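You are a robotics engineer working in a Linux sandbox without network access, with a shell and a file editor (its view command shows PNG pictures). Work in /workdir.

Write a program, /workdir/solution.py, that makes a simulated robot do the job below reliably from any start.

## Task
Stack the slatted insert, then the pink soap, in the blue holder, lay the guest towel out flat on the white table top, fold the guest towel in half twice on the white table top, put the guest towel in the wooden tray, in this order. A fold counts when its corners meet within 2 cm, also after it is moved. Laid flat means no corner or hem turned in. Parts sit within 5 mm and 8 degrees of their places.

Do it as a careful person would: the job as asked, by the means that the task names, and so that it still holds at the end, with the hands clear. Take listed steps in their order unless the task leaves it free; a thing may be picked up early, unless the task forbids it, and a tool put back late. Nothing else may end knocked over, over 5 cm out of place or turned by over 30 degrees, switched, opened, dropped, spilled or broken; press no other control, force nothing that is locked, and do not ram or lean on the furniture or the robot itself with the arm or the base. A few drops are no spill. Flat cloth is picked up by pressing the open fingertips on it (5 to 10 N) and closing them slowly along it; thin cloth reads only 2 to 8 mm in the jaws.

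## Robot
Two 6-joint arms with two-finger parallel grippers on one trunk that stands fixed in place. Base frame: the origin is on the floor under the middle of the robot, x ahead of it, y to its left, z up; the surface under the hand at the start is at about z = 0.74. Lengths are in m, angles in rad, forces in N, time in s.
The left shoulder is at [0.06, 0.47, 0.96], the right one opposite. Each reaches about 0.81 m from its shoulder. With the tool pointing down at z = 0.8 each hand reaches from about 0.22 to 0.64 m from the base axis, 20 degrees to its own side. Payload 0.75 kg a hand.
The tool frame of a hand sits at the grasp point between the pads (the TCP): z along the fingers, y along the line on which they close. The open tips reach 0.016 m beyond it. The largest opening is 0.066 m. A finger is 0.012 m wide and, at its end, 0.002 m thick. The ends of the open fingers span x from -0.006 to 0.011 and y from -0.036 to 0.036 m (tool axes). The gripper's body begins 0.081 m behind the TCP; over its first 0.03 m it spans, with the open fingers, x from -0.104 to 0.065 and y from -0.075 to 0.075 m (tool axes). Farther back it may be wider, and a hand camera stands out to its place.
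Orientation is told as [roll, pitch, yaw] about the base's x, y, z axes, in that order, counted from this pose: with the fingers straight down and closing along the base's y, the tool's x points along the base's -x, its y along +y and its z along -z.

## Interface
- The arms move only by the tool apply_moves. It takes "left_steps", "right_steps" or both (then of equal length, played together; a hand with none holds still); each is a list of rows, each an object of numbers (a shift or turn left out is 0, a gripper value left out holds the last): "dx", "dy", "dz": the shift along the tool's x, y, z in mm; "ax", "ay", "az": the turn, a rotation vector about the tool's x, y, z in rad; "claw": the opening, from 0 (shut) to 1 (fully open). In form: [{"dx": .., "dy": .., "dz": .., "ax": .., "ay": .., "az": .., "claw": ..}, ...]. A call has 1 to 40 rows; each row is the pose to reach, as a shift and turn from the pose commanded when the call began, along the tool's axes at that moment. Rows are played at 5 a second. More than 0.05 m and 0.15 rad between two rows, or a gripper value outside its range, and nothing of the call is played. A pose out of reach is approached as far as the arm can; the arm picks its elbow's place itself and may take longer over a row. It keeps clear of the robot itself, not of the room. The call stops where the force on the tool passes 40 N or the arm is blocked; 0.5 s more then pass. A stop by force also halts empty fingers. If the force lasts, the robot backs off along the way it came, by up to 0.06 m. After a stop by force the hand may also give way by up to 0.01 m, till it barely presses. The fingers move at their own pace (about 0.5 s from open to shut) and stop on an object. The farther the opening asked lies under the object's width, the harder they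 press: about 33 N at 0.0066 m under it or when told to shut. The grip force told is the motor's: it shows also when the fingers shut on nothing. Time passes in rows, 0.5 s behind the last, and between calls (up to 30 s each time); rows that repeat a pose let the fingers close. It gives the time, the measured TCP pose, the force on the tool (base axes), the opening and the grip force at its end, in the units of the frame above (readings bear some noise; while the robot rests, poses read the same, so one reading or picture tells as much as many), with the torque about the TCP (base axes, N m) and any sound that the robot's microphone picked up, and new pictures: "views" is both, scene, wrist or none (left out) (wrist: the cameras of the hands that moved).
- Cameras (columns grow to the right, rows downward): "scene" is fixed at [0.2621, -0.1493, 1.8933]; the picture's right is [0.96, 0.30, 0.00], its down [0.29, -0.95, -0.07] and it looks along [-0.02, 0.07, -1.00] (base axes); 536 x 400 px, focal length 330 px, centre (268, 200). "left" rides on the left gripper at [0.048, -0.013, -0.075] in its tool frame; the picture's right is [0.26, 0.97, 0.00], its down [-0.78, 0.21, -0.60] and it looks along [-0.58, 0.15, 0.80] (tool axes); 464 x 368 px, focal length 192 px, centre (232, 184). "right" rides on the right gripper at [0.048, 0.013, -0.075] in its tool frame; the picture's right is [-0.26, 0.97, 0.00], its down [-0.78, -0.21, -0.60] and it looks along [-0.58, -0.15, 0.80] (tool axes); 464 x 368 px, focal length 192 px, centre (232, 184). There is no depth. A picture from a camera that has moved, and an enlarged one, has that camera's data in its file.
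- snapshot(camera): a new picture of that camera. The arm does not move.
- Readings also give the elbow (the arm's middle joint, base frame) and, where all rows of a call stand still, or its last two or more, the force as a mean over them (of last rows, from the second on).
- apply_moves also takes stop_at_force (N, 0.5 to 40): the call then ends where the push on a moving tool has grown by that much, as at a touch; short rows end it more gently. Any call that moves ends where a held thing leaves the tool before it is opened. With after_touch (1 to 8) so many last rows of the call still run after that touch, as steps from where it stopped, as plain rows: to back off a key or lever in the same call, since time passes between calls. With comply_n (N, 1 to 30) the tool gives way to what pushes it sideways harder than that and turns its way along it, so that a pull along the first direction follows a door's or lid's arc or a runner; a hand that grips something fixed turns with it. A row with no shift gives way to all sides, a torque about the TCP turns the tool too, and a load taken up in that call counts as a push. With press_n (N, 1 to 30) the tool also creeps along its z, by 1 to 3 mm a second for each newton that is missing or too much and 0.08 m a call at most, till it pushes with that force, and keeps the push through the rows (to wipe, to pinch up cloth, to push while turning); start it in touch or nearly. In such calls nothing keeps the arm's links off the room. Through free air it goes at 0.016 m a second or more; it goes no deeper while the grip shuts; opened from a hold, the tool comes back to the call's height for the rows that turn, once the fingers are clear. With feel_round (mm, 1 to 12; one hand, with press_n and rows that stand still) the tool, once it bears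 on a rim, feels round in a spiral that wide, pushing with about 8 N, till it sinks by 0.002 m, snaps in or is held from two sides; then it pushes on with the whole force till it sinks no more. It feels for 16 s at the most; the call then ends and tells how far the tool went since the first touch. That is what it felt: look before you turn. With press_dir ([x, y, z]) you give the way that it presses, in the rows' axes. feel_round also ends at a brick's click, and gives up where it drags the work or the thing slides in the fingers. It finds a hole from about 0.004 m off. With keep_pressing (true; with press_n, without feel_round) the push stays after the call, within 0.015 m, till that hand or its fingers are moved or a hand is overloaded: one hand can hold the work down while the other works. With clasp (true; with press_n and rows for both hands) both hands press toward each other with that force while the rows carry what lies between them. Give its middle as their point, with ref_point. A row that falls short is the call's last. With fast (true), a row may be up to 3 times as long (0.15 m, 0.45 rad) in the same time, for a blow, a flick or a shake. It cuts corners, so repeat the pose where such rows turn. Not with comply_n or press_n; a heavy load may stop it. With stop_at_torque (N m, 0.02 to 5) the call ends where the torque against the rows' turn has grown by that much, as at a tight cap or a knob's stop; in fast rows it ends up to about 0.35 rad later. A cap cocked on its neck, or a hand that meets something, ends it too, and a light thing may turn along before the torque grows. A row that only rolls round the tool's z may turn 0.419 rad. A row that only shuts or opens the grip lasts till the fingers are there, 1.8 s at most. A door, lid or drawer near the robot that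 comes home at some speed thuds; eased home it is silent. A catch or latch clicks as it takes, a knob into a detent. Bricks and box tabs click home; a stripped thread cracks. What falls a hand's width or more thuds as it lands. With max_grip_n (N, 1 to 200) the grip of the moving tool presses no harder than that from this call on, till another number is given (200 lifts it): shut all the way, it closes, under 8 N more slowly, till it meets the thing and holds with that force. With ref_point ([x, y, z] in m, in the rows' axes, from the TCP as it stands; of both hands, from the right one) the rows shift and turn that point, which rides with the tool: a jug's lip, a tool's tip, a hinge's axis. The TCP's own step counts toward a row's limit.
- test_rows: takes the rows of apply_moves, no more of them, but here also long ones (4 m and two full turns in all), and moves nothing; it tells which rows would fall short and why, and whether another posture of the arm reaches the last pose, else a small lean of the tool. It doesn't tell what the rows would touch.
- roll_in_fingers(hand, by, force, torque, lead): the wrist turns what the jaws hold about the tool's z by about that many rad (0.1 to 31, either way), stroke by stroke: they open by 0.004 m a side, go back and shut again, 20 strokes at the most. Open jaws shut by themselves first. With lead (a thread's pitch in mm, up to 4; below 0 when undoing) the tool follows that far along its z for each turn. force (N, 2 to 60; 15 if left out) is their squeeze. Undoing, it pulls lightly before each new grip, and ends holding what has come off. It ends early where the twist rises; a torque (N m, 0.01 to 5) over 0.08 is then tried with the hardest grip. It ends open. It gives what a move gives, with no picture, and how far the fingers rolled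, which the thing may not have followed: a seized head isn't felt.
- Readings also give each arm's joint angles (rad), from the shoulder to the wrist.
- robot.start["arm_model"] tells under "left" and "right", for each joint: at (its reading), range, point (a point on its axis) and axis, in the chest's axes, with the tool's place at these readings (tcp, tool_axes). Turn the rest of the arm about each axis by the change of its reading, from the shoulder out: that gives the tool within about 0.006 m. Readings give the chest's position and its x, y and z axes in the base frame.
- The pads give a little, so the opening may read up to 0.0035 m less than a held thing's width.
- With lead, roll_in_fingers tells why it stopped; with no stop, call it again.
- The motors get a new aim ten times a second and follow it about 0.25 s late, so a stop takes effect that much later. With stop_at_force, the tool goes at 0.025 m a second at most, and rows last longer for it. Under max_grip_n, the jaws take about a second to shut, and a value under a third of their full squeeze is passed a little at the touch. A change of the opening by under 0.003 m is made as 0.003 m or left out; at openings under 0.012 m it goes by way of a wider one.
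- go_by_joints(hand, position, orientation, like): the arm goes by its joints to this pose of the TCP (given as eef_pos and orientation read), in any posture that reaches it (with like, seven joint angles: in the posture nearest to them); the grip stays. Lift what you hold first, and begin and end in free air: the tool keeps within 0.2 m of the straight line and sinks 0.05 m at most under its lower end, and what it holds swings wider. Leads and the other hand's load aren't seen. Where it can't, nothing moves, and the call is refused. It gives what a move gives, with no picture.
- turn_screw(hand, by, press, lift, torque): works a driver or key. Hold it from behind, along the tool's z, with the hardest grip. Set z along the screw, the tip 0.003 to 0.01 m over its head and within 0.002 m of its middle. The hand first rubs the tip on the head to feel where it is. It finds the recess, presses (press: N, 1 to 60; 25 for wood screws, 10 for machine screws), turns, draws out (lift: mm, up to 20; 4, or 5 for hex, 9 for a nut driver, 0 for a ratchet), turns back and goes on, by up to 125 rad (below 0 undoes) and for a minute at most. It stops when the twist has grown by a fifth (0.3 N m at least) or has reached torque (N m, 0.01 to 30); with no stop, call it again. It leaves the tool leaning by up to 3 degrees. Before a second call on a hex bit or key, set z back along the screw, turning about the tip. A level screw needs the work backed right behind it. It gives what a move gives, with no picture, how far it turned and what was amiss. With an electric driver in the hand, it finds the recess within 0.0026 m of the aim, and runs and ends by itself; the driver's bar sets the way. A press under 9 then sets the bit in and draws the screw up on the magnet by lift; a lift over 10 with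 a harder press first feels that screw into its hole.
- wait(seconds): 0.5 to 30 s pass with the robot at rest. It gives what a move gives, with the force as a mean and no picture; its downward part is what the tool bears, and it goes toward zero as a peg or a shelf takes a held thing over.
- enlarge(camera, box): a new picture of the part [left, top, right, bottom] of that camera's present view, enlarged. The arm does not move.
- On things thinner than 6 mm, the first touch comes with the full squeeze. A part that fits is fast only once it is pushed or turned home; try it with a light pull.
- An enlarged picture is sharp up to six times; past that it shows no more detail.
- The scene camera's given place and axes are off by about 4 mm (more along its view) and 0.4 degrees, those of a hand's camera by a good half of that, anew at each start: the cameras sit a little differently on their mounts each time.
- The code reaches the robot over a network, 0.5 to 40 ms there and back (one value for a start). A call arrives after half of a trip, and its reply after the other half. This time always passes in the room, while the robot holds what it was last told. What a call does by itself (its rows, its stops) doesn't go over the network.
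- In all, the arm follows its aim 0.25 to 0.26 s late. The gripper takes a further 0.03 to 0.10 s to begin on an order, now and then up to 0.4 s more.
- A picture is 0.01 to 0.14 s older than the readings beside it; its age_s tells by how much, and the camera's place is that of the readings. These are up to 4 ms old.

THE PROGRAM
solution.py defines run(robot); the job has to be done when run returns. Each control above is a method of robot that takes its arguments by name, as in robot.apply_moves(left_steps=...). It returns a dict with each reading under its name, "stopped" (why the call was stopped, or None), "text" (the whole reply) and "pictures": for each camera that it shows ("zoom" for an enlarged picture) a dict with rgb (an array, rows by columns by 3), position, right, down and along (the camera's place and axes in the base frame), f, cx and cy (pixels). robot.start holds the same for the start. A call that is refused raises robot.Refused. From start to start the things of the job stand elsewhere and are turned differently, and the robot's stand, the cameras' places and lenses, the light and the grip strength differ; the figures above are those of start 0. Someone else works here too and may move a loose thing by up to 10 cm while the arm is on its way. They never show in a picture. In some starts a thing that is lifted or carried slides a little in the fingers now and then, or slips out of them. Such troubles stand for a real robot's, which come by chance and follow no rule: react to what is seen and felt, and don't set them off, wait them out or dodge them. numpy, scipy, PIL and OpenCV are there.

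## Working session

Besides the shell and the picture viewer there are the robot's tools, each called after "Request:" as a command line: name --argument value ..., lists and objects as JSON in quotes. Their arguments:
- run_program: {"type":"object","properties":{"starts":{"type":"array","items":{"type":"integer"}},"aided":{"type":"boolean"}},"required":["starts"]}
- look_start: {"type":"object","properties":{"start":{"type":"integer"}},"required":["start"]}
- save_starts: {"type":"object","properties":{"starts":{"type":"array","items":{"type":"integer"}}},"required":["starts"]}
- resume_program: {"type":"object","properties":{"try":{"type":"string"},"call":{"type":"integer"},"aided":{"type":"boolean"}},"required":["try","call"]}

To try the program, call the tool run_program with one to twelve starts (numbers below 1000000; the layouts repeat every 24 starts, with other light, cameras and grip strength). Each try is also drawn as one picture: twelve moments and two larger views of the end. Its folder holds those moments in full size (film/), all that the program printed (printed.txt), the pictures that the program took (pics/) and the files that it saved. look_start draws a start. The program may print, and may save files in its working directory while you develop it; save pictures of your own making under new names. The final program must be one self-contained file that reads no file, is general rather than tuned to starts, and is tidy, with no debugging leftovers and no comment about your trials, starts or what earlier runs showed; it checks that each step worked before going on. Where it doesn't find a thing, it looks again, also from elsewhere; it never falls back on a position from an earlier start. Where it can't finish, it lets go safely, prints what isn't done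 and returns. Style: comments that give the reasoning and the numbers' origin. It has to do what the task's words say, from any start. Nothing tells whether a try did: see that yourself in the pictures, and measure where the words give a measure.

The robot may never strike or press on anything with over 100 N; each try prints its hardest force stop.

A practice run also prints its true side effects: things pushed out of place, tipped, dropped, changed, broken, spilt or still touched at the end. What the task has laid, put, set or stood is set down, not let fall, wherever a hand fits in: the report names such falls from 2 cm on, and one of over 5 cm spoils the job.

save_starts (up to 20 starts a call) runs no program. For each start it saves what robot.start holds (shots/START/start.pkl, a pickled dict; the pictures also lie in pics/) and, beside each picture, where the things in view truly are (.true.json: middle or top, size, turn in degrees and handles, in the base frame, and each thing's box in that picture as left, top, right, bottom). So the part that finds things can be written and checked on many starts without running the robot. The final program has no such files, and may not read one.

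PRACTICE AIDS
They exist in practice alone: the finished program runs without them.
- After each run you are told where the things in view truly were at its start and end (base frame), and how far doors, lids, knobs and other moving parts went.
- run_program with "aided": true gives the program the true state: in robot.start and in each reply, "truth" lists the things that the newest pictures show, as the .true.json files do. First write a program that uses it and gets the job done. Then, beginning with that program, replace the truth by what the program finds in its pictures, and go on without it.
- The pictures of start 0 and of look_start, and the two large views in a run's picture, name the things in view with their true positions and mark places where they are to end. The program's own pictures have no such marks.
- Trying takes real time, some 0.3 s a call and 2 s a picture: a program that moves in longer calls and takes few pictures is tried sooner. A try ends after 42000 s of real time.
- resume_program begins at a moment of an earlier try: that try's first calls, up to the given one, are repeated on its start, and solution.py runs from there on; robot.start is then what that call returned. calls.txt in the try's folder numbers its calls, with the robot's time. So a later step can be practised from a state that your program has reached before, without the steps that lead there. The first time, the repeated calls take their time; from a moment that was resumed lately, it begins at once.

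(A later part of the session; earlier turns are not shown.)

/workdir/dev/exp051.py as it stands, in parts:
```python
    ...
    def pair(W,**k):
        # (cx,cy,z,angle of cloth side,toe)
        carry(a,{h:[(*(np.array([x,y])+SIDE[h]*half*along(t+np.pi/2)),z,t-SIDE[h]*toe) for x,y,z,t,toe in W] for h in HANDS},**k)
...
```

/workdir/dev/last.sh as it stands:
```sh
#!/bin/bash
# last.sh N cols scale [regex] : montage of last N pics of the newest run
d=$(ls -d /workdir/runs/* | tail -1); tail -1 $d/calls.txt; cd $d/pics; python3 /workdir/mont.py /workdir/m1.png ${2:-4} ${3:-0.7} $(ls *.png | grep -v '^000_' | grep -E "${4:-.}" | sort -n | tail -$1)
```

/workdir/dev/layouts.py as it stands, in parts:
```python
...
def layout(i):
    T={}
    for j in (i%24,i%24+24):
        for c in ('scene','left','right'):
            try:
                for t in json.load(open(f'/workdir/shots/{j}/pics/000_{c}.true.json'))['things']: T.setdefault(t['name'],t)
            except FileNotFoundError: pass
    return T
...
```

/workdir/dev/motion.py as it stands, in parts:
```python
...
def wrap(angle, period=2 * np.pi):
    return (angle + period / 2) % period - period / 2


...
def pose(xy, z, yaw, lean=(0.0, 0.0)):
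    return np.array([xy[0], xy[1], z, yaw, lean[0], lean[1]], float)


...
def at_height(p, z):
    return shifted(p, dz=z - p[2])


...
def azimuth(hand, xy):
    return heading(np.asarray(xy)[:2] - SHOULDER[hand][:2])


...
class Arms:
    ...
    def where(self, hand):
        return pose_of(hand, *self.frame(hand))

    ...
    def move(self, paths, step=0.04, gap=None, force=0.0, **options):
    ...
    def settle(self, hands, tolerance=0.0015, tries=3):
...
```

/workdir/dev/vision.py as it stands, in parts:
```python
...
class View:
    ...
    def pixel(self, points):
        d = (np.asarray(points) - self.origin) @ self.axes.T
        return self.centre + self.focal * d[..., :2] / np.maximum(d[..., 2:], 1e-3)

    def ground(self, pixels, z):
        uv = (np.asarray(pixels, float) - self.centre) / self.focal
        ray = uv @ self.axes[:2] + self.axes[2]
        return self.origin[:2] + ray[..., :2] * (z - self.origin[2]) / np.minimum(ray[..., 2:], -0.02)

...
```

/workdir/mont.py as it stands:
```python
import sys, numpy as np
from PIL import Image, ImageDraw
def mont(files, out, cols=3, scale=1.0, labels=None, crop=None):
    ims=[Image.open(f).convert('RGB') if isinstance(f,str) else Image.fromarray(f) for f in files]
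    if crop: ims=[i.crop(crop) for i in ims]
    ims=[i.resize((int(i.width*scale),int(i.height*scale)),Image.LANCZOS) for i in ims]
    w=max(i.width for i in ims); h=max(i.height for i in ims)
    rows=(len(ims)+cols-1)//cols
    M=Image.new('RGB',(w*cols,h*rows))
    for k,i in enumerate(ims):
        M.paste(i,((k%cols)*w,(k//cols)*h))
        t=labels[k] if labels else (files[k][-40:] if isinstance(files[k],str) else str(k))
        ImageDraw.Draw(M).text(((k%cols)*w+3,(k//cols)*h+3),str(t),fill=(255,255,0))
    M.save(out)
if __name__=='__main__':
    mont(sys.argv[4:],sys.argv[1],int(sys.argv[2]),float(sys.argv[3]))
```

View /workdir/m1.png

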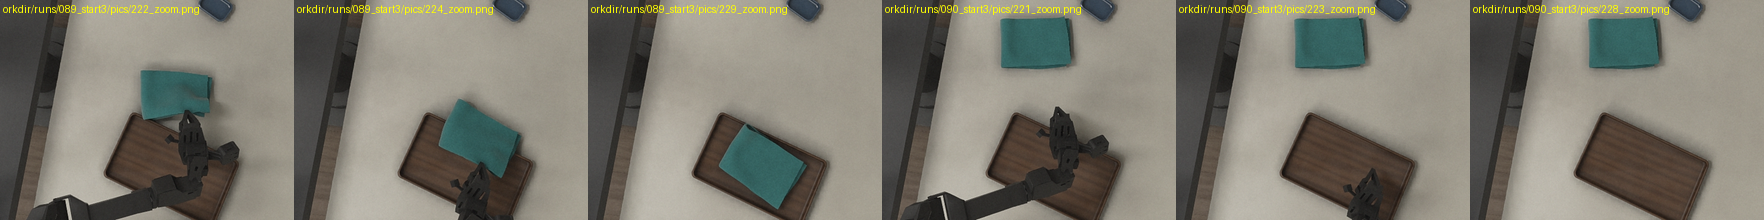

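```bash
cd /workdir && cp solution.py dev/exp089.py
cat dev/layouts.py | head -40; python3 - <<'E'
import json,pickle,glob,numpy as np
for s in range(24):
    T={}
    for f in glob.glob(f'/workdir/shots/{s}/pics/*.true.json')+glob.glob(f'/workdir/shots/{s}/*.true.json'):
        j=json.load(open(f)); j=j if isinstance(j,list) else j.get('things',j)
        for t in j: T[t['name']]=t
    g=lambda n:(lambda t:'%3d,%3d,%4d'%(*(np.array(t.get('middle',t.get('top',t.get('centre'))))[:2]*100).round(),t.get('turn_deg',t.get('turned',t.get('yaw_deg',0))) or 0))(T[n]) if n in T else '   -   '
    if s==0: print(T['soap holder'],T['white table top'])
    print(s,*[n[:1]+':'+g(k) for n,k in [('H','soap holder'),('I','slatted insert'),('S','guest soap'),('W','guest towel'),('Y','wooden tray'),('T','white table top')]])
E
```

```text
import json,numpy as np
def layout(i):
    T={}
    for j in (i%24,i%24+24):
        for c in ('scene','left','right'):
            try:
                for t in json.load(open(f'/workdir/shots/{j}/pics/000_{c}.true.json'))['things']: T.setdefault(t['name'],t)
            except FileNotFoundError: pass
    return T
def rect(c,size,yaw):
    u=np.array([np.cos(yaw),np.sin(yaw)]); v=np.array([-u[1],u[0]])
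    return np.array([np.array(c[:2])+a*size[0]/2*u+b*size[1]/2*v for a,b in((1,1),(-1,1),(-1,-1),(1,-1))])
def sep(A,B):
    best=-9
    for P in (A,B):
        for k in range(2):
            e=P[k+1]-P[k]; n=np.array([-e[1],e[0]])/np.linalg.norm(e); a=A@n; b=B@n
            best=max(best,a.min()-b.max(),b.min()-a.max())
    return best
{'name': 'soap holder', 'centre': [0.478, 0.13, 0.748], 'size': [0.092, 0.066, 0.016], 'yaw': -152.0, 'tilt': 0, 'foot_top_z': [0.74, 0.756], 'box': [167, 119, 206, 171]} {'name': 'white table top', 'top': [0.52, -0.12, 0.74], 'size': [1.28, 0.7], 'yaw': -90.0}
0 H: 48, 13,   0 I: 54, 30,   0 S: 58,  2,   0 W: 32, 18,   0 Y: 38,-44,   0 T: 52,-12,   0
1 H: 61, 38,   0 I: 49,  5,   0 S: 55, 27,   0 W: 35, 31,   0 Y: 48,-33,   0 T: 57,  3,   0
2 H: 51, -7,   0 I: 44, 38,   0 S: 70, 19,   0 W: 27, 20,   0 Y: 48,-44,   0 T: 52,-12,   0
3 H: 63, 22,   0 I: 51, 51,   0 S: 66, 38,   0 W: 31, 35,   0 Y: 56,-25,   0 T: 57,  3,   0
4 H: 52, 14,   0 I: 71, 28,   0 S: 55,  0,   0 W: 36, 31,   0 Y:   -    T: 57, -7,   0
5 H: 70, 30,   0 I: 55, 30,   0 S: 59,  4,   0 W: 31, 34,   0 Y: 50,-39,   0 T: 52, -2,   0
6 H: 53, 17,   0 I: 62, 34,   0 S: 55, -5,   0 W: 30, 22,   0 Y: 43,-38,   0 T: 52,-12,   0
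7 H: 51, 13,   0 I: 62, 16,   0 S: 47,  1,   0 W: 32, 18,   0 Y:   -    T: 52,-12,   0
8 H: 55, 16,   0 I: 56, 31,   0 S: 66,-13,   0 W: 33, 18,   0 Y:   -    T: 57,-17,   0
9 H: 68, 23,   0 I: 60, 36,   0 S: 39, 23,   0 W: 35, 43,   0 Y: 44,-33,   0 T: 52,  8,   0
10 H: 49, 28,   0 I: 63, 19,   0 S: 44,  0,   0 W: 31, 35,   0 Y: 40,-25,   0 T: 52, -2,   0
11 H: 54, 25,   0 I: 52, 12,   0 S: 50, -2,   0 W: 28, 22,   0 Y: 44,-35,   0 T: 52,-12,   0
12 H: 53, 11,   0 I: 57, 25,   0 S: 52, -9,   0 W: 30, 26,   0 Y: 43,-44,   0 T: 52,-12,   0
13 H: 48, 24,   0 I: 48, 42,   0 S: 57, 11,   0 W: 31, 34,   0 Y: 46,-29,   0 T: 52, -2,   0
14 H: 57, 23,   0 I: 52, 42,   0 S: 56,  1,   0 W: 29, 27,   0 Y: 51,-26,   0 T: 52, -2,   0
15 H: 58, 30,   0 I: 50, 54,   0 S: 57,  6,   0 W: 36, 31,   0 Y: 50,-20,   0 T: 57,  3,   0
16 H: 64, 11,   0 I: 57, 26,   0 S: 44, -2,   0 W: 33, 28,   0 Y: 56,-36,   0 T: 57, -7,   0
17 H: 50, 11,   0 I: 55, 29,   0 S: 68, 14,   0 W: 35, 37,   0 Y: 47,-24,   0 T: 57,  3,   0
18 H: 68, 42,   0 I: 55, 46,   0 S: 57, 29,   0 W: 37, 27,   0 Y: 54,-34,   0 T: 62, -2,   0
19 H: 49, 21,   0 I: 59, 35,   0 S: 44,  5,   0 W: 31, 27,   0 Y: 38,-28,   0 T: 52, -2,   0
20 H: 61, 22,   0 I: 61, 37,   0 S: 53, -5,   0 W: 40, 26,   0 Y:   -    T: 57, -7,   0
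21 H: 70, 22,   0 I: 62, 37,   0 S: 58, 19,   0 W: 37, 39,   0 Y: 53,-31,   0 T: 57,  3,   0
22 H: 52, -2,   0 I: 63, 11,   0 S: 46, 24,   0 W: 28, 27,   0 Y: 48,-36,   0 T: 52, -2,   0
23 H: 47, 17,   0 I: 38, 29,   0 S: 60, -8,   0 W: 25, 12,   0 Y: 41,-45,   0 T: 47,-17,   0
```

```bash
cd /workdir/dev && python3 - <<'E'
from layouts import *
import cv2,pickle
from vision import View
print([ (i,int(layout(i)['soap holder']['yaw'])) for i in range(24)])
tiles=[]
for s in (0,8,23,18):
    st=pickle.load(open(f'../shots/{s}/start.pkl','rb')); p=st['pictures']['scene']; v=View(p)
    im=np.ascontiguousarray(p['rgb'][...,::-1]).copy()
    T=layout(s); t=T['white table top']['top']
    for z in (.74,):
        q=v.pixel([[t[0]+a*.35,t[1]+b*.64,z] for a,b in((1,1),(1,-1),(-1,-1),(-1,1))])
        cv2.polylines(im,[q.astype(np.int32)],True,(0,0,255),1)
    tiles.append(im); print(s,p['position'])
cv2.imwrite('../m1.png',np.vstack([np.hstack(tiles[:2]),np.hstack(tiles[2:])]))
E
```

```text
[(0, -152), (1, -10), (2, -22), (3, -28), (4, -73), (5, 30), (6, 62), (7, -113), (8, -109), (9, 64), (10, -95), (11, 157), (12, -58), (13, -171), (14, 33), (15, 10), (16, -110), (17, 142), (18, -29), (19, -1), (20, -166), (21, 16), (22, -122), (23, -134)]
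0 [ 0.2621 -0.1493  1.8933]
8 [ 0.2938 -0.1047  1.9333]
23 [ 0.474  -0.5466  1.8603]
18 [0.7969 0.1965 1.8608]
```

View /workdir/m1.png

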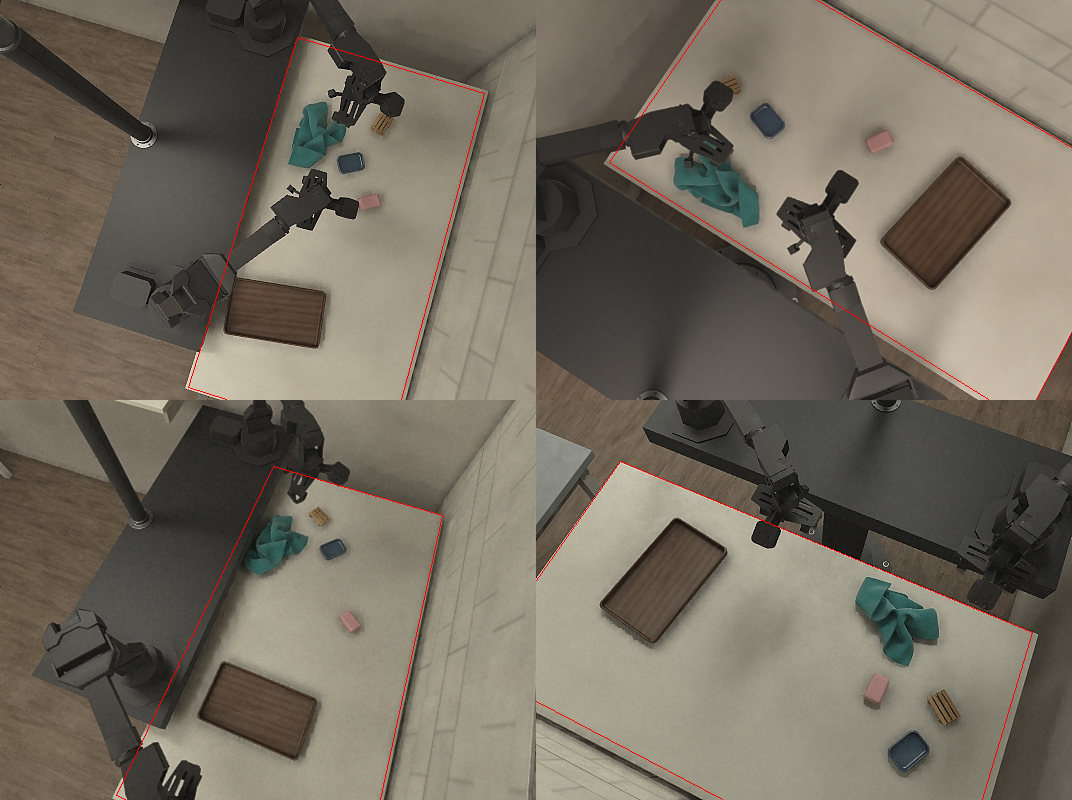

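```bash
cd /workdir/dev && python3 - <<'E'
from layouts import *
import cv2,pickle
from vision import *
for s in range(40):
    st=pickle.load(open(f'../shots/{s}/start.pkl','rb')); p=st['pictures']['scene']; v=View(p)
    T=layout(s); t=T['white table top']['top']
    m=(v.tone[...,0]<-.09)&(v.tone[...,1]<-.05)&(v.tone[...,2]>-1.1)
    m=cv2.morphologyEx(m.astype(np.uint8),cv2.MORPH_OPEN,np.ones((5,5),np.uint8))
    uv=np.argwhere(m)[:,::-1]; g=v.ground(uv,0.); top=v.ground(uv,.74); g=g[top[:,0]<t[0]-.36]
    print(s,'L %.2f'%(t[1]+.64),'floor %.2f'%(g[:,1].max() if len(g) else -9),end=' | ')
E
```

```text
0 L 0.52 floor 0.68 | 1 L 0.67 floor 0.83 | 2 L 0.52 floor -1.17 | 3 L 0.67 floor 0.82 | 4 L 0.57 floor 0.71 | 5 L 0.62 floor 0.78 | 6 L 0.52 floor 0.66 | 7 L 0.52 floor 0.66 | 8 L 0.47 floor 0.63 | 9 L 0.72 floor 0.85 | 10 L 0.62 floor 0.76 | 11 L 0.52 floor -1.02 | 12 L 0.52 floor 0.67 | 13 L 0.62 floor -9.00 | 14 L 0.62 floor 0.61 | 15 L 0.67 floor 0.86 | 16 L 0.57 floor 0.62 | 17 L 0.67 floor 0.57 | 18 L 0.62 floor 0.78 | 19 L 0.62 floor 0.77 | 20 L 0.57 floor 0.72 | 21 L 0.67 floor 0.84 | 22 L 0.62 floor 0.78 | 23 L 0.47 floor 0.62 | 24 L 0.52 floor 0.65 | 25 L 0.67 floor 0.77 | 26 L 0.52 floor 0.67 | 27 L 0.67 floor 0.83 | 28 L 0.57 floor 0.68 | 29 L 0.62 floor 0.77 | 30 L 0.52 floor -1.09 | 31 L 0.52 floor 0.33 | 32 L 0.47 floor 0.62 | 33 L 0.72 floor 0.85 | 34 L 0.62 floor -1.11 | 35 L 0.52 floor 0.67 | 36 L 0.52 floor 0.66 | 37 L 0.62 floor 0.78 | 38 L 0.62 floor 0.77 | 39 L 0.67 floor 0.83 | 
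```

```bash
cd /workdir
cat > solution.py <<'E'
import sys; sys.path.insert(0,'/workdir/dev')
from dbg import *
def run(robot):
    a=Arms(robot); L='left'; out=[]
    a.move({h:pose([.26,.47*SIDE[h]],.95,0) for h in HANDS})
    z=robot.enlarge(camera='scene',box=[0,0,536,400]); print(z['pictures']['zoom']['rgb'].shape)
    T={t['name']:t for t in z['truth']}; S=View(robot.start['pictures']['scene'])
    for n,h in (('soap holder',.77),('slatted insert',.77),('guest soap',.78)):
        c=T[n]['centre']; az=azimuth(L,c); yaw=az+wrap(np.radians(T[n]['yaw'])-az,np.pi)
        u=S.pixel(c); z=robot.enlarge(camera='scene',box=[int(u[0]-30),int(u[1]-30),int(u[0]+30),int(u[1]+30)]); out.append((n,T[n],None,z['pictures']['zoom']))
    for n,h in (('soap holder',.77),('slatted insert',.77),('guest soap',.78)):
        c=T[n]['centre']; az=azimuth(L,c); yaw=az+wrap(np.radians(T[n]['yaw'])-az,np.pi)
        a.move({L:[at_height(a.aim[L],.85),pose(c,.85,yaw),pose(c,h,yaw)]},gap=.066); a.settle([L])
        z=robot.enlarge(camera=L,box=[80,20,380,320]); out.append((n,T[n],a.where(L),z['pictures']['zoom'])); print(z['pictures']['zoom']['rgb'].shape)
        z=robot.snapshot(camera=L); out.append((n,T[n],a.where(L),z['pictures'][L]))
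    pickle.dump(out,open('parts.pkl','wb'))
E
```

```text
(no output)
```

Request:
run_program --starts '[13,19,43]' --aided true

```text
start 13: the program ran to its end; ended at 21 s after 22 calls; force stops 0; side effects: none; picture: runs/091_start13/film.png
truly, at the start (base frame, m): soap holder middle [0.483, 0.244, 0.748], turned -171.0 degrees; slatted insert middle [0.485, 0.419, 0.748], turned -175.0 degrees; guest soap middle [0.57, 0.11, 0.753], turned 10.0 degrees; guest towel middle [0.311, 0.34, 0.761], its own corners [[0.33, 0.431, 0.743], [0.264, 0.319, 0.743], [0.251, 0.297, 0.784], [0.401, 0.425, 0.743]], 26% lying open; white table top top [0.52, -0.02, 0.74], turned -90.0 degrees; towel tray top [0.465, -0.288, 0.746], turned -109.0 degrees; wooden tray middle [0.465, -0.288, 0.751], turned -109.0 degrees
truly, at the end (base frame, m): soap holder middle [0.483, 0.244, 0.748], turned -171.0 degrees; slatted insert middle [0.485, 0.419, 0.748], turned -175.0 degrees; guest soap middle [0.57, 0.11, 0.753], turned 10.0 degrees; guest towel middle [0.311, 0.34, 0.761], its own corners [[0.33, 0.431, 0.743], [0.264, 0.319, 0.743], [0.251, 0.297, 0.784], [0.401, 0.425, 0.743]], 26% lying open; white table top top [0.52, -0.02, 0.74], turned -90.0 degrees; towel tray top [0.465, -0.288, 0.746], turned -109.0 degrees; wooden tray middle [0.465, -0.288, 0.751], turned -109.0 degrees
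(400, 536, 3)
(368, 464, 3)
(368, 464, 3)
(368, 464, 3)

start 19: the program ran to its end; ended at 22 s after 22 calls; force stops 0; side effects: none; picture: runs/091_start19/film.png
truly, at the start (base frame, m): soap holder middle [0.489, 0.213, 0.748], turned -1.0 degrees; slatted insert middle [0.586, 0.35, 0.748], turned 55.0 degrees; guest soap middle [0.435, 0.051, 0.753], turned -3.0 degrees; guest towel middle [0.312, 0.269, 0.758], its own corners [[0.318, 0.369, 0.743], [0.263, 0.25, 0.743], [0.311, 0.113, 0.743], [0.389, 0.377, 0.743]], 37% lying open; white table top top [0.52, -0.02, 0.74], turned -90.0 degrees; towel tray top [0.382, -0.276, 0.746], turned -79.0 degrees; wooden tray middle [0.382, -0.276, 0.751], turned -79.0 degrees
truly, at the end (base frame, m): soap holder middle [0.513, 0.116, 0.748], turned -1.0 degrees; slatted insert middle [0.586, 0.35, 0.748], turned 55.0 degrees; guest soap middle [0.435, 0.051, 0.753], turned -3.0 degrees; guest towel middle [0.312, 0.269, 0.758], its own corners [[0.318, 0.369, 0.743], [0.263, 0.25, 0.743], [0.311, 0.113, 0.743], [0.389, 0.377, 0.743]], 37% lying open; white table top top [0.52, -0.02, 0.74], turned -90.0 degrees; towel tray top [0.382, -0.276, 0.746], turned -79.0 degrees; wooden tray middle [0.382, -0.276, 0.751], turned -79.0 degrees
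(400, 536, 3)
(368, 464, 3)
(368, 464, 3)
(368, 464, 3)

start 43: the program ran to its end; ended at 22 s after 22 calls; force stops 0; side effects: none; picture: runs/091_start43/film.png
truly, at the start (base frame, m): soap holder middle [0.489, 0.213, 0.748], turned -1.0 degrees; slatted insert middle [0.586, 0.35, 0.748], turned 55.0 degrees; guest soap middle [0.435, 0.051, 0.753], turned -3.0 degrees; guest towel middle [0.312, 0.269, 0.758], its own corners [[0.318, 0.369, 0.743], [0.263, 0.25, 0.743], [0.311, 0.113, 0.743], [0.389, 0.377, 0.743]], 37% lying open; white table top top [0.52, -0.02, 0.74], turned -90.0 degrees; towel tray top [0.382, -0.276, 0.746], turned -79.0 degrees; wooden tray middle [0.382, -0.276, 0.751], turned -79.0 degrees
truly, at the end (base frame, m): soap holder middle [0.489, 0.213, 0.748], turned -1.0 degrees; slatted insert middle [0.586, 0.35, 0.748], turned 55.0 degrees; guest soap middle [0.491, 0.054, 0.753], turned -4.0 degrees; guest towel middle [0.312, 0.269, 0.758], its own corners [[0.318, 0.369, 0.743], [0.263, 0.25, 0.743], [0.311, 0.113, 0.743], [0.389, 0.377, 0.743]], 37% lying open; white table top top [0.52, -0.02, 0.74], turned -90.0 degrees; towel tray top [0.382, -0.276, 0.746], turned -79.0 degrees; wooden tray middle [0.382, -0.276, 0.751], turned -79.0 degrees
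(400, 536, 3)
(368, 464, 3)
(368, 464, 3)
(368, 464, 3)
```

```bash
cd /workdir && dev/last.sh 10 5 0.7; ls runs/017*/pics runs/035*/pics | grep png | tr '\n' ' '
```

```text
22 22.3 s snapshot
149_zoom.png 150_scene.png 156_zoom.png 159_zoom.png 163_zoom.png ls: cannot access 'runs/017*/pics': No such file or directory
```

View /workdir/m1.png

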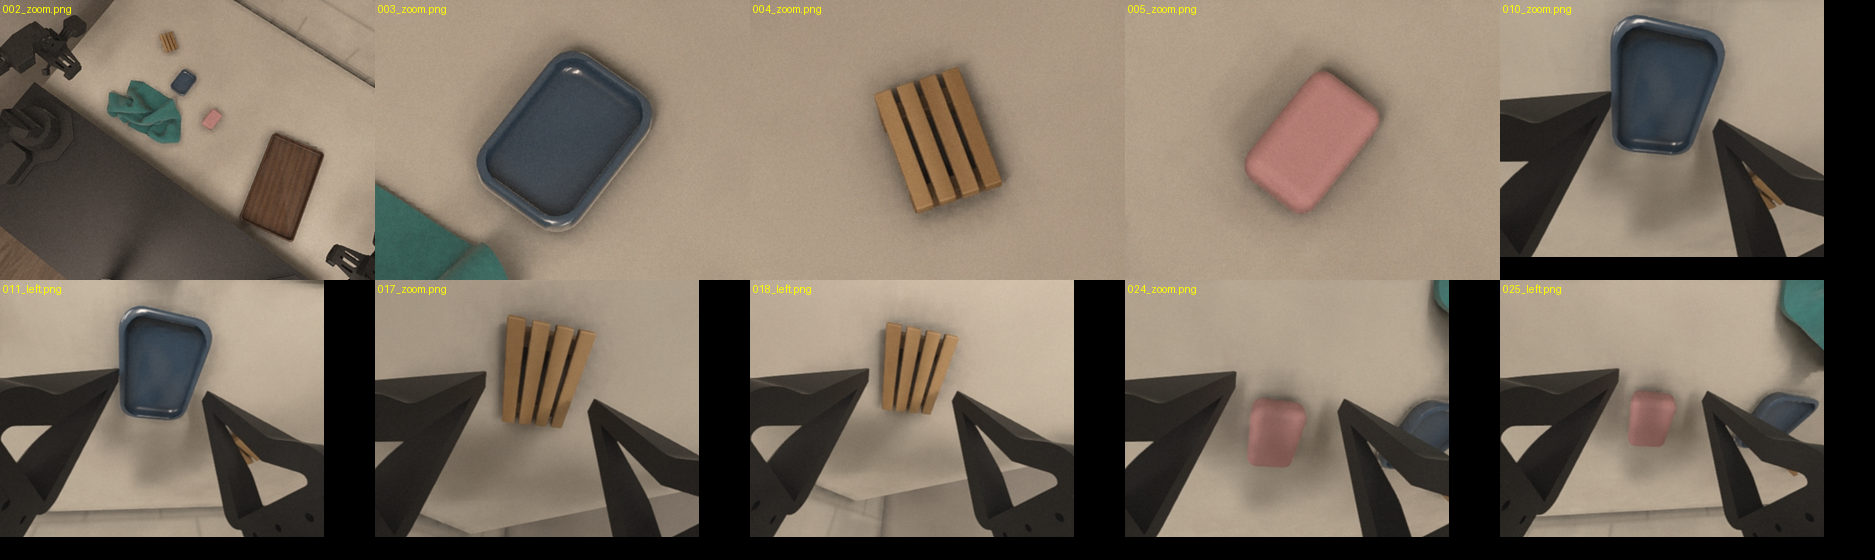

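```bash
mkdir -p /workdir/dev/parts && cd /workdir/dev/parts && cat > 1_head.py <<'E'
"""Stack insert and soap in the holder, spread the towel, fold it twice and put it in the tray.

The scene camera's picture is the map; before every touch a hand camera ties the hand to it.
Each stage is a loop of look, act, look again, so a miss, a slip or a moved thing is met by
going on from what is then seen.

A pose is [x, y, z, yaw, lean x, lean y]: the point between the fingertips, the heading of the
gripper's front (the side opposite its camera) and the way in which the fingers lean.
A spot is [x, y, yaw]: the middle of a thing and the heading of its long side.
"""
from collections import namedtuple

import cv2
import numpy as np
from scipy.ndimage import map_coordinates
from scipy.optimize import least_squares
from scipy.spatial.transform import Rotation as Rot

TABLE_Z = 0.74


class Setback(Exception):
    """A step did not work; the hands let go and the stage looks again."""


# ------------------------------------------------------------------ plane geometry

def unit(v):
    v = np.asarray(v, float)
    return v / max(np.linalg.norm(v), 1e-9)


def heading(v):
    return float(np.arctan2(v[1], v[0]))


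def along(angle):
    return np.array([np.cos(angle), np.sin(angle)])


def across(angle):
    return along(angle + np.pi / 2)


def wrap(angle, period=2 * np.pi):
    return (angle + period / 2) % period - period / 2


def dist(a, b):
    return float(np.hypot(a[0] - b[0], a[1] - b[1]))


def cross(a, b):
    return a[..., 0] * b[..., 1] - a[..., 1] * b[..., 0]


def off_segment(points, a, b):
    """Distances of points from the segment a-b; the arguments broadcast."""
    share = np.sum((points - a) * (b - a), -1) / np.maximum(np.sum((b - a) ** 2, -1), 1e-12)
    return np.linalg.norm(points - a - np.clip(share, 0, 1)[..., None] * (b - a), axis=-1)


def area(outline):
    return cv2.contourArea(outline.astype(np.float32))


def hull(points):
    return points[cv2.convexHull(points.astype(np.float32), returnPoints=False)[:, 0]]


def resampled(outline, spacing):
    ring = np.vstack([outline, outline[:1]])
    run = np.r_[0, np.cumsum(np.linalg.norm(np.diff(ring, axis=0), axis=1))]
    stops = np.arange(0, run[-1], spacing)
    return np.c_[np.interp(stops, run, ring[:, 0]), np.interp(stops, run, ring[:, 1])]


def fit_line(points):
    """A point on the line and its direction; points over 1.5 mm off count less."""
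    vx, vy, x, y = cv2.fitLine((points * 1000).astype(np.float32), cv2.DIST_HUBER, 1.5, 0.01, 0.001).ravel()
    return np.array([x, y], float) / 1000, np.array([vx, vy], float)


def meet(a, b):
    return a[0] + a[1] * cross(b[0] - a[0], b[1]) / (cross(a[1], b[1]) or 1e-9)


def bounding_box(outline):
    """Spot, length and width of the smallest rectangle round an outline."""
    (x, y), (w, h), degrees = cv2.minAreaRect((outline * 1000).astype(np.float32))
    angle = wrap(np.radians(degrees) + (np.pi / 2 if h > w else 0), np.pi)
    return np.array([x / 1000, y / 1000, angle]), max(w, h) / 1000, min(w, h) / 1000


def quadrangle(outline):
    """Where lines through an outline's four sides meet: near left, near right, far right, far left."""
    spot, length, width = bounding_box(outline)
    d, lines = outline - spot[:2], []
    for k in range(4):
        out = along(spot[2] + k * np.pi / 2)
        span, depth = (width, length) if k % 2 == 0 else (length, width)
        side = outline[(d @ out > depth / 4) & (abs(cross(out, d)) < span / 2 - 0.02)]
        lines.append(fit_line(side) if len(side) > 5 else (spot[:2] + out * depth / 2, across(heading(out))))
    corners = np.array([meet(lines[k - 1], lines[k]) for k in range(4)])
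    right, left = (pair[np.argsort(pair[:, 0])] for pair in np.split(corners[np.argsort(corners[:, 1])], 2))
    return np.array([left[0], right[0], right[1], left[1]])
E
cat > 3_vision.py <<'E'
# ------------------------------------------------------------------ pictures

# Sizes and corner radii as measured in enlarged pictures. A tint is (ln G/R, ln B/G) less that
# of the table's white, which makes it the same under every light and in every camera.
Shape = namedtuple('Shape', 'length width height radius bevel tint')
SHAPES = {'holder': Shape(0.092, 0.066, 0.016, 0.014, 0.002, (0.20, 0.23)),
          'insert': Shape(0.074, 0.050, 0.017, 0.001, 0.000, (-0.19, -0.26)),
          'soap': Shape(0.070, 0.045, 0.026, 0.007, 0.006, (-0.25, 0.06)),
          'tray': Shape(0.325, 0.190, 0.022, 0.014, 0.002, (-0.21, -0.13))}
TOWEL_LENGTH, TOWEL_WIDTH = 0.397, 0.275
LAYER = 0.005  # each layer of the towel lies this much higher than the one under it


def shell(thing, spot, floor):
    """Points whose hull is the thing, standing at that spot and height."""
    s, points = SHAPES[thing], []
    for up in np.radians([-90, -45, -1, 1, 45, 90]):
        z = floor + (s.bevel if up < 0 else s.height - s.bevel) + s.bevel * np.sin(up)
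        for angle in np.radians(np.add.outer([0, 90, 180, 270], [1, 30, 60, 89]).ravel()):
            out = along(angle)
            x, y = np.sign(out) * (np.array(s[:2]) / 2 - s.radius) + out * (s.radius - s.bevel * (1 - np.cos(up)))
            points.append([*(spot[:2] + x * along(spot[2]) + y * across(spot[2])), z])
    return np.array(points)


def solve(misfit, spread, loss='soft_l1', start=0.0):
    """The shift and turn (six numbers, each expected within its spread) with the least misfit.

    Misfits are in metres. Neighbouring edge points err alike, so all of them together
    weigh as much as 25 independent ones that are good to 0.5 mm."""
    spread = np.asarray(spread, float)

    def weighted(x):
        r = misfit(start + x * spread) / 0.0005
        cost = np.log1p(r * r / 9) * 9 if loss == 'cauchy' else 2 * (np.sqrt(1 + r * r) - 1)
        return np.r_[np.sign(r) * np.sqrt(cost * 25 / len(r)), x]

    return start + least_squares(weighted, np.zeros(6), max_nfev=40).x * spread


class View:
    """One picture, with its camera's geometry and its pixels sorted by colour."""

    def __init__(self, picture, white=None):
        self.origin = np.array(picture['position'], float)
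        self.axes = np.array([picture['right'], picture['down'], picture['along']], float)
        self.focal, self.centre = picture['f'], np.array([picture['cx'], picture['cy']]) - 0.5
        log = np.log(cv2.GaussianBlur(np.asarray(picture['rgb'], np.float32), (0, 0), 0.8) + 3)
        tone = np.dstack([log[..., 1] - log[..., 0], log[..., 2] - log[..., 1], log.mean(2)])
        if white is None:  # the table is the brightest of what has hardly any colour
            plain = tone[np.hypot(tone[..., 0] + 0.04, tone[..., 1] + 0.08) < 0.2]
            white = np.median(plain[plain[:, 2] >= np.percentile(plain[:, 2], 80)], 0)
        self.white, self.tint, self.light = white, (tone - white)[..., :2], (tone - white)[..., 2]
        # The robot is dark grey. An outline next to it or to the picture's border is not a thing's own.
        dark = ((np.linalg.norm(self.tint, axis=2) < 0.14) & (self.light < -0.85)).astype(np.uint8)
        dark = cv2.morphologyEx(dark, cv2.MORPH_OPEN, np.ones((3, 3), np.uint8))
        dark[[0, -1]] = dark[:, [0, -1]] = 1
        self.hidden = cv2.dilate(dark, np.ones((9, 9), np.uint8)) > 0

    def pixel(self, points):
        d = (np.asarray(points) - self.origin) @ self.axes.T
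        return self.centre + self.focal * d[..., :2] / np.maximum(d[..., 2:], 1e-3)

    def ground(self, pixels, z, error=np.zeros(6), pivot=np.zeros(3)):
        """Where pixels lie at height z, if the room seems shifted and turned about a pivot by the error."""
        back = Rot.from_rotvec(error[3:]).as_matrix()
        origin = (self.origin - pivot - error[:3]) @ back + pivot
        ray = ((pixels - self.centre) / self.focal @ self.axes[:2] + self.axes[2]) @ back
        return origin[:2] + ray[..., :2] * (z - origin[2]) / np.minimum(ray[..., 2:], -0.02)

    def sample(self, image, points, z):
        uv = self.pixel(np.concatenate([points, np.full_like(points[..., :1], z)], -1))
        return map_coordinates(image, [uv[..., 1], uv[..., 0]], output=float, order=1, mode='nearest')

    def mask(self, thing):
        if thing == 'towel':  # teal, tint (0.54, 0.06)
            mask = (self.tint[..., 0] > 0.2) & (self.tint[..., 1] < 0.5 * self.tint[..., 0] + 0.02)
        else:  # an edge pixel mixes the thing's tint with white: the same hue, in part
            tint = np.array(SHAPES[thing].tint)
            share = self.tint @ tint / (tint @ tint)
            mask = (share > 0.42) & (abs(cross(unit(tint), self.tint)) < 0.03 + 0.07 * share)
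        mask = cv2.morphologyEx(mask.astype(np.uint8), cv2.MORPH_OPEN, np.ones((3, 3), np.uint8))
        slot = 0.006 if thing == 'insert' else 0.0  # bridges the slots between the slats
        size = 2 * int(slot * self.focal / (self.origin[2] - TABLE_Z)) + 3
        return cv2.morphologyEx(mask, cv2.MORPH_CLOSE, np.ones((size, size), np.uint8))

    def contours(self, thing):
        found = cv2.findContours(self.mask(thing), cv2.RETR_EXTERNAL, cv2.CHAIN_APPROX_NONE)[0]
        return [c[:, 0].astype(float) for c in sorted(found, key=cv2.contourArea, reverse=True)[:12] if len(c) > 15]

    def own(self, pixels, covers=()):
        """Those pixels of an outline that do not border on the robot or on a thing in front."""
        hidden = self.hidden.copy()
        for thing in covers:
            hidden |= cv2.dilate(self.mask(thing), np.ones((11, 11), np.uint8)) > 0
        column, row = np.round(pixels).astype(int).T
        return pixels[~hidden[row, column]]

    def fit(self, thing, contour, floor, spots, loose=False):
        """Lays a thing's shape on a contour, from each of some first guesses. Gives the best pose
        (at its floor) and the length of outline that bears it out, as a share of the whole.
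        With loose, height and tilt are free too, as a hand camera's own pose is not sure."""
        covers = {'holder': ('insert', 'soap', 'towel'), 'insert': ('soap', 'towel')}.get(thing, ('towel',))
        shape, ring = SHAPES[thing], hull(contour)
        scale = (np.r_[spots[0][:2], floor + shape.height] - self.origin) @ self.axes[2] / self.focal
        edge = self.own(resampled(ring, 2 * (shape.length + shape.width) / 100 / max(scale, 1e-4)), covers)
        best = None, 0.0
        for spot in spots if len(edge) > 15 else ():
            pivot = np.r_[spot[:2], floor]
            points = shell(thing, spot, floor) - pivot

            def misfit(x):
                a = hull(self.pixel(Rot.from_rotvec(x[3:]).apply(points) + pivot + x[:3]))
                side = np.roll(a, -1, 0) - a
                side /= np.maximum(np.linalg.norm(side, axis=1, keepdims=True), 1e-9)
                return (cross(edge[:, None] - a, side).max(1) + 0.5) * scale  # contours run half a pixel inside

            x = solve(misfit, [0.05, 0.05, 0.006, 0.05, 0.05, 0.5] if loose else [0.05, 0.05, 0, 0, 0, 0.5])
            good = abs(misfit(x)) < 0.0015 + scale
            score = (good.sum() - 0.5 * (~good).sum()) / 100
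            if score > best[1]:
                best = np.r_[pivot + x[:3], spot[2] + x[5], -x[4], x[3]], score
        return best
E
cd .. && cat > t1.py <<'E'
import pickle,time
exec(open('parts/1_head.py').read()); exec(open('parts/3_vision.py').read())
np.set_printoptions(precision=1,suppress=True,linewidth=170)
tiles=[]
for s in (13,19,43):
    for n,t,w,p in pickle.load(open(f'../runs/091_start{s}/parts.pkl','rb')):
        th=n.split()[-1]; v=View(p); c=v.contours(th)[0]; t0=time.time()
        spot=bounding_box(v.ground(c,.75))[0]
        P,sc=v.fit(th,c,.74,[spot,spot+[0,0,1.57]],w is not None)
        print(s,th,'scene' if w is None else 'wrist',(P[:3]-[*t['centre'][:2],.74])*1000,np.degrees([wrap(P[3]-np.radians(t['yaw']),np.pi),*P[4:]]),sc,round(time.time()-t0,2))
        im=np.ascontiguousarray(p['rgb'][...,::-1]).copy(); im[v.hidden]//=2
        pts=Rot.from_rotvec([P[5],-P[4],0]).apply(shell(th,np.r_[0,0,P[3]],0))+P[:3]
        cv2.polylines(im,[(hull(v.pixel(pts))*16).astype(np.int32)],True,(0,0,255),1,cv2.LINE_AA,4)
        if s==13 and p['f']>200: tiles.append(im[:300,80:400] if w is not None else im[50:350,108:428])
cv2.imwrite('../m1.png',np.vstack([np.hstack(tiles[:3]),np.hstack(tiles[3:6])]))
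E
python3 t1.py
```

```text
13 holder scene [2.4 1.4 0. ] [-0.7 -0.   0. ] 0.83 0.05
13 insert scene [3.1 2.7 0. ] [ 0.4 -0.   0. ] 0.695 0.04
13 soap scene [2.  0.9 0. ] [ 0. -0.  0.] 0.93 0.03
13 holder wrist [-0.9 -5.9  0. ] [-4.1  1.8 -0.5] 0.85 0.03
13 holder wrist [-0.9 -5.8  0.1] [-4.1  1.7 -0.6] 0.84 0.03
13 insert wrist [ 0.6 -2.7  5.2] [-2.2 -7.1  2.9] 0.655 0.04
13 insert wrist [ 1.9 -0.6  0.4] [-3.8  1.5  0.9] 1.01 0.02
13 soap wrist [ 0.1 -6.9  1.8] [-3.7  0.3 -0.1] 0.95 0.03
13 soap wrist [ 0.1 -7.1  2.1] [-3.7  0.5 -0.1] 0.95 0.03
19 holder scene [4.5 5.3 0. ] [-0.4 -0.   0. ] 0.64 0.04
19 insert scene [4.8 6.5 0. ] [ 0.4 -0.   0. ] 0.455 0.03
19 soap scene [4.5 2.9 0. ] [ 0.3 -0.   0. ] 0.79 0.03Traceback (most recent call last):
  File "/workdir/dev/t1.py", line 10, in <module>
    print(s,th,'scene' if w is None else 'wrist',(P[:3]-[*t['centre'][:2],.74])*1000,np.degrees([wrap(P[3]-np.radians(t['yaw']),np.pi),*P[4:]]),sc,round(time.time()-t0,2))
                                                  ~^^^^
TypeError: 'NoneType' object is not subscriptable
```

View /workdir/m1.png

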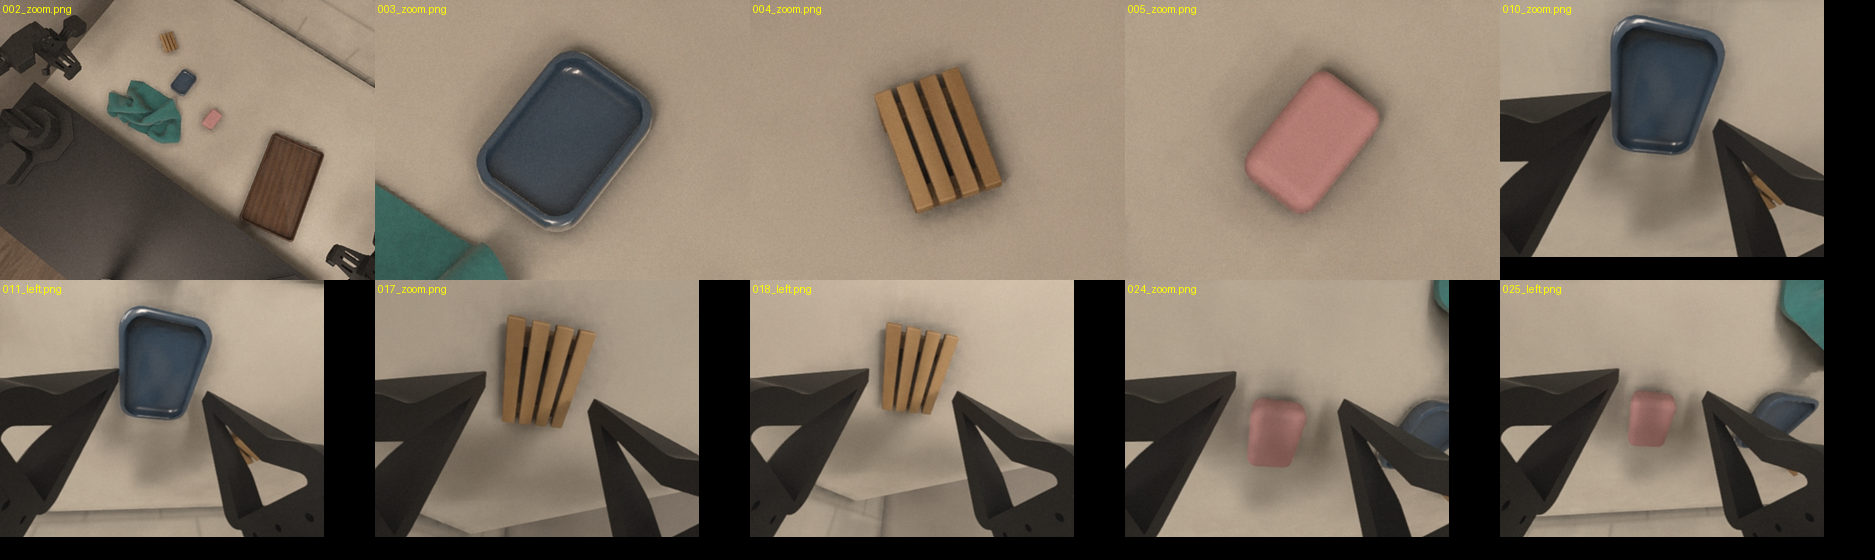

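```bash
cd /workdir/dev && sed -i 's/^        print(s,th/        if P is None: continue\n        if s!=13: print(s,th/; s/if s==13 and p/if s==(13 if w is not None else 19) and p/; s/im\[v.hidden\]\/\/=2/im[v.hidden]\/\/=2; cv2.polylines(im,[c.astype(np.int32)],True,(0,255,0),1)/' t1.py && python3 t1.py | tail -13
```

```text
19 insert wrist [ 1.7 -2.2  1.9] [ 4.3 -1.4 -5.3] 0.995 0.03
19 insert wrist [ 1.6 -2.1  1.9] [ 4.5 -1.6 -5.5] 0.995 0.03
19 soap wrist [-4.3 -6.8  3.1] [ 3.6 -2.6 -0.9] 0.96 0.04
19 soap wrist [-4.7 -6.8  3.2] [ 3.5 -3.  -0.9] 0.96 0.03
43 holder scene [0.2 3.1 0. ] [ 0.1 -0.   0. ] 0.8 0.05
43 insert scene [0.9 5.8 0. ] [ 0.5 -0.   0. ] 0.69 0.05
43 soap scene [-0.5  2.4  0. ] [ 0.1 -0.   0. ] 0.93 0.02
43 holder wrist [-1.1 -4.3  0. ] [ 4.4 -1.8 -3.8] 0.88 0.04
43 holder wrist [-1.1 -4.2 -0.2] [ 4.4 -1.9 -3.7] 0.86 0.04
43 insert wrist [ 0.1 -1.1 -0.7] [ 4.4 -1.7 -5.1] 0.975 0.02
43 insert wrist [ 0.2 -1.2 -0.6] [ 4.4 -1.9 -5. ] 0.965 0.03
43 soap wrist [51.4  1.8 -0.9] [ 3.6 -4.5 -2.3] 0.83 0.02
43 soap wrist [50.9  1.6 -0.2] [ 3.6 -5.  -2.6] 0.83 0.02
```

View /workdir/m1.png

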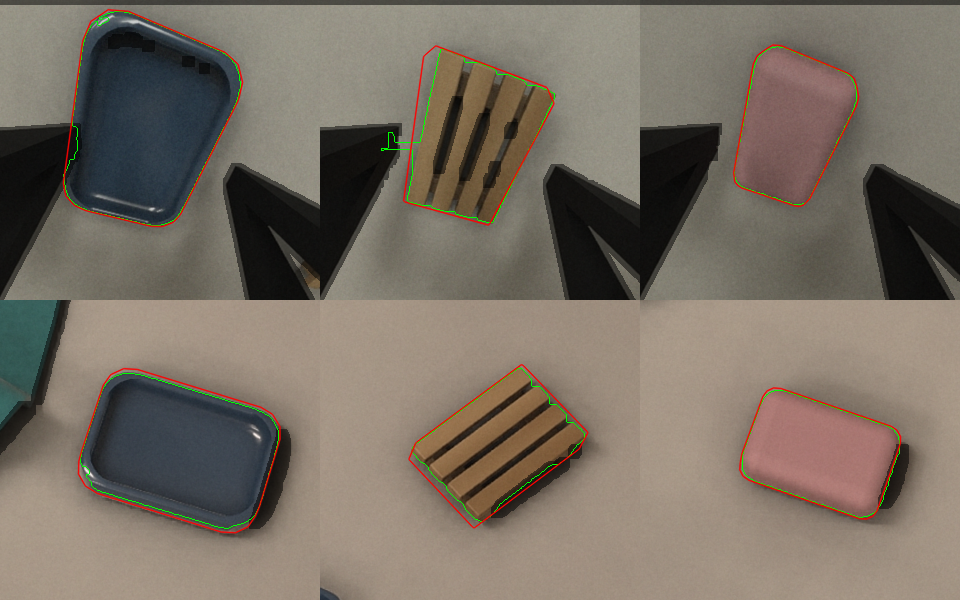

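```bash
cd /workdir/dev && python3 - <<'E'
s=open('parts/3_vision.py').read()
a=s.index("Shape = namedtuple"); b=s.index("TOWEL_LENGTH")
s=s[:a]+'''Shape = namedtuple('Shape', 'length width height radius profile tint')
# A profile lists (height, how far the ends stand back there, how far the sides do).
SHAPES = {'holder': Shape(0.092, 0.066, 0.016, 0.015, [(0, 0.003, 0.003), (0.012, 0, 0), (0.016, 0.0015, 0.0015)], (0.20, 0.23)),
          'insert': Shape(0.074, 0.050, 0.017, 0.001, [(0, 0.010, 0.001), (0.011, 0, 0), (0.017, 0, 0)], (-0.19, -0.26)),
          'soap': Shape(0.070, 0.045, 0.026, 0.007, [(0, 0.004, 0.004), (0.005, 0, 0), (0.021, 0, 0), (0.026, 0.004, 0.004)], (-0.25, 0.06)),
          'tray': Shape(0.325, 0.190, 0.022, 0.014, [(0, 0.003, 0.003), (0.022, 0, 0)], (-0.21, -0.13))}
'''+s[b:]
a=s.index("    s, points = SHAPES"); b=s.index("def solve")
s=s[:a]+'''    s = SHAPES[thing]
    out = along(np.radians(np.add.outer([0, 90, 180, 270], [1, 30, 60, 89]).ravel())).T
    ring = np.sign(out) * (np.array([s.length, s.width]) / 2 - s.radius) + out * s.radius
    axes = np.array([along(spot[2]), across(spot[2])])
    return np.vstack([np.c_[spot[:2] + (ring - np.sign(out) * back) @ axes, np.full(len(ring), floor + z)]
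                      for z, *back in s.profile])


'''+s[b:]
s=s.replace("mask = cv2.morphologyEx(mask.astype(np.uint8), cv2.MORPH_OPEN","mask &= self.light > DARKEST[thing]\n        mask = cv2.morphologyEx(mask.astype(np.uint8), cv2.MORPH_OPEN")
s=s.replace("TOWEL_LENGTH, TOWEL_WIDTH =","DARKEST = {'holder': -2.2, 'insert': -1.5, 'soap': -1.2, 'tray': -1.9, 'towel': -2.0}  # ln of brightness against white\nTOWEL_LENGTH, TOWEL_WIDTH =")
s=s.replace("self.light < -0.85","self.light < -1.0")
open('parts/3_vision.py','w').write(s)
E
python3 t1.py | awk '{$NF=""; print}' | awk 'NR%2==1 || /scene/' | cut -c1-70 | paste - - ; python3 - <<'E'
import pickle
exec(open('parts/1_head.py').read()); exec(open('parts/3_vision.py').read())
tiles=[]
for s in (2,5,11,17,23,30,33,38):
    p=pickle.load(open(f'../shots/{s}/start.pkl','rb'))['pictures']['scene']; v=View(p)
    im=np.ascontiguousarray(p['rgb'][...,::-1]).copy(); im[v.hidden]=im[v.hidden]//2+np.array([0,0,60],np.uint8)
    for th,col in (('holder',(255,0,0)),('insert',(0,255,255)),('soap',(255,0,255)),('tray',(0,128,255)),('towel',(0,255,0))):
        cv2.polylines(im,[c.astype(np.int32) for c in v.contours(th)],True,col,1)
    tiles.append(cv2.resize(im,None,fx=.8,fy=.8,interpolation=cv2.INTER_AREA))
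cv2.imwrite('../m1.png',np.vstack([np.hstack(tiles[:4]),np.hstack(tiles[4:])]))
E
```

```text
19 holder scene [4.4 4.4 0. ] [ 0.1 -0. 0. ] 0.76 	19 insert scene [4.1 5. 0. ] [ 0.4 -0. 0. ] 0.81 
19 soap scene [4.7 2.9 0. ] [ 0.2 -0. 0. ] 0.85 	19 insert wrist [ 1.1 -3.5 2.5] [ 4.2 0. -4.3] 1.01 
19 soap wrist [-3.9 -7.1 3. ] [ 3.6 -1.4 -1.8] 0.96 	43 holder scene [-0.5 2.3 0. ] [ 0.1 -0. 0. ] 0.89 
43 insert scene [-1.8 2.6 0. ] [ 0.6 -0. 0. ] 0.97 	43 soap scene [-0.5 2.4 0. ] [ 0.2 -0. 0. ] 0.93 
43 holder wrist [-1.6 -4.2 1.5] [ 4.3 -2.2 -3.8] 0.86 	43 insert wrist [-0.3 -2.6 0.2] [ 4.3 -0. -4.5] 0.98 
43 soap wrist [51.3 1.5 -0.7] [ 3.5 -4. -2.8] 0.83 	
```

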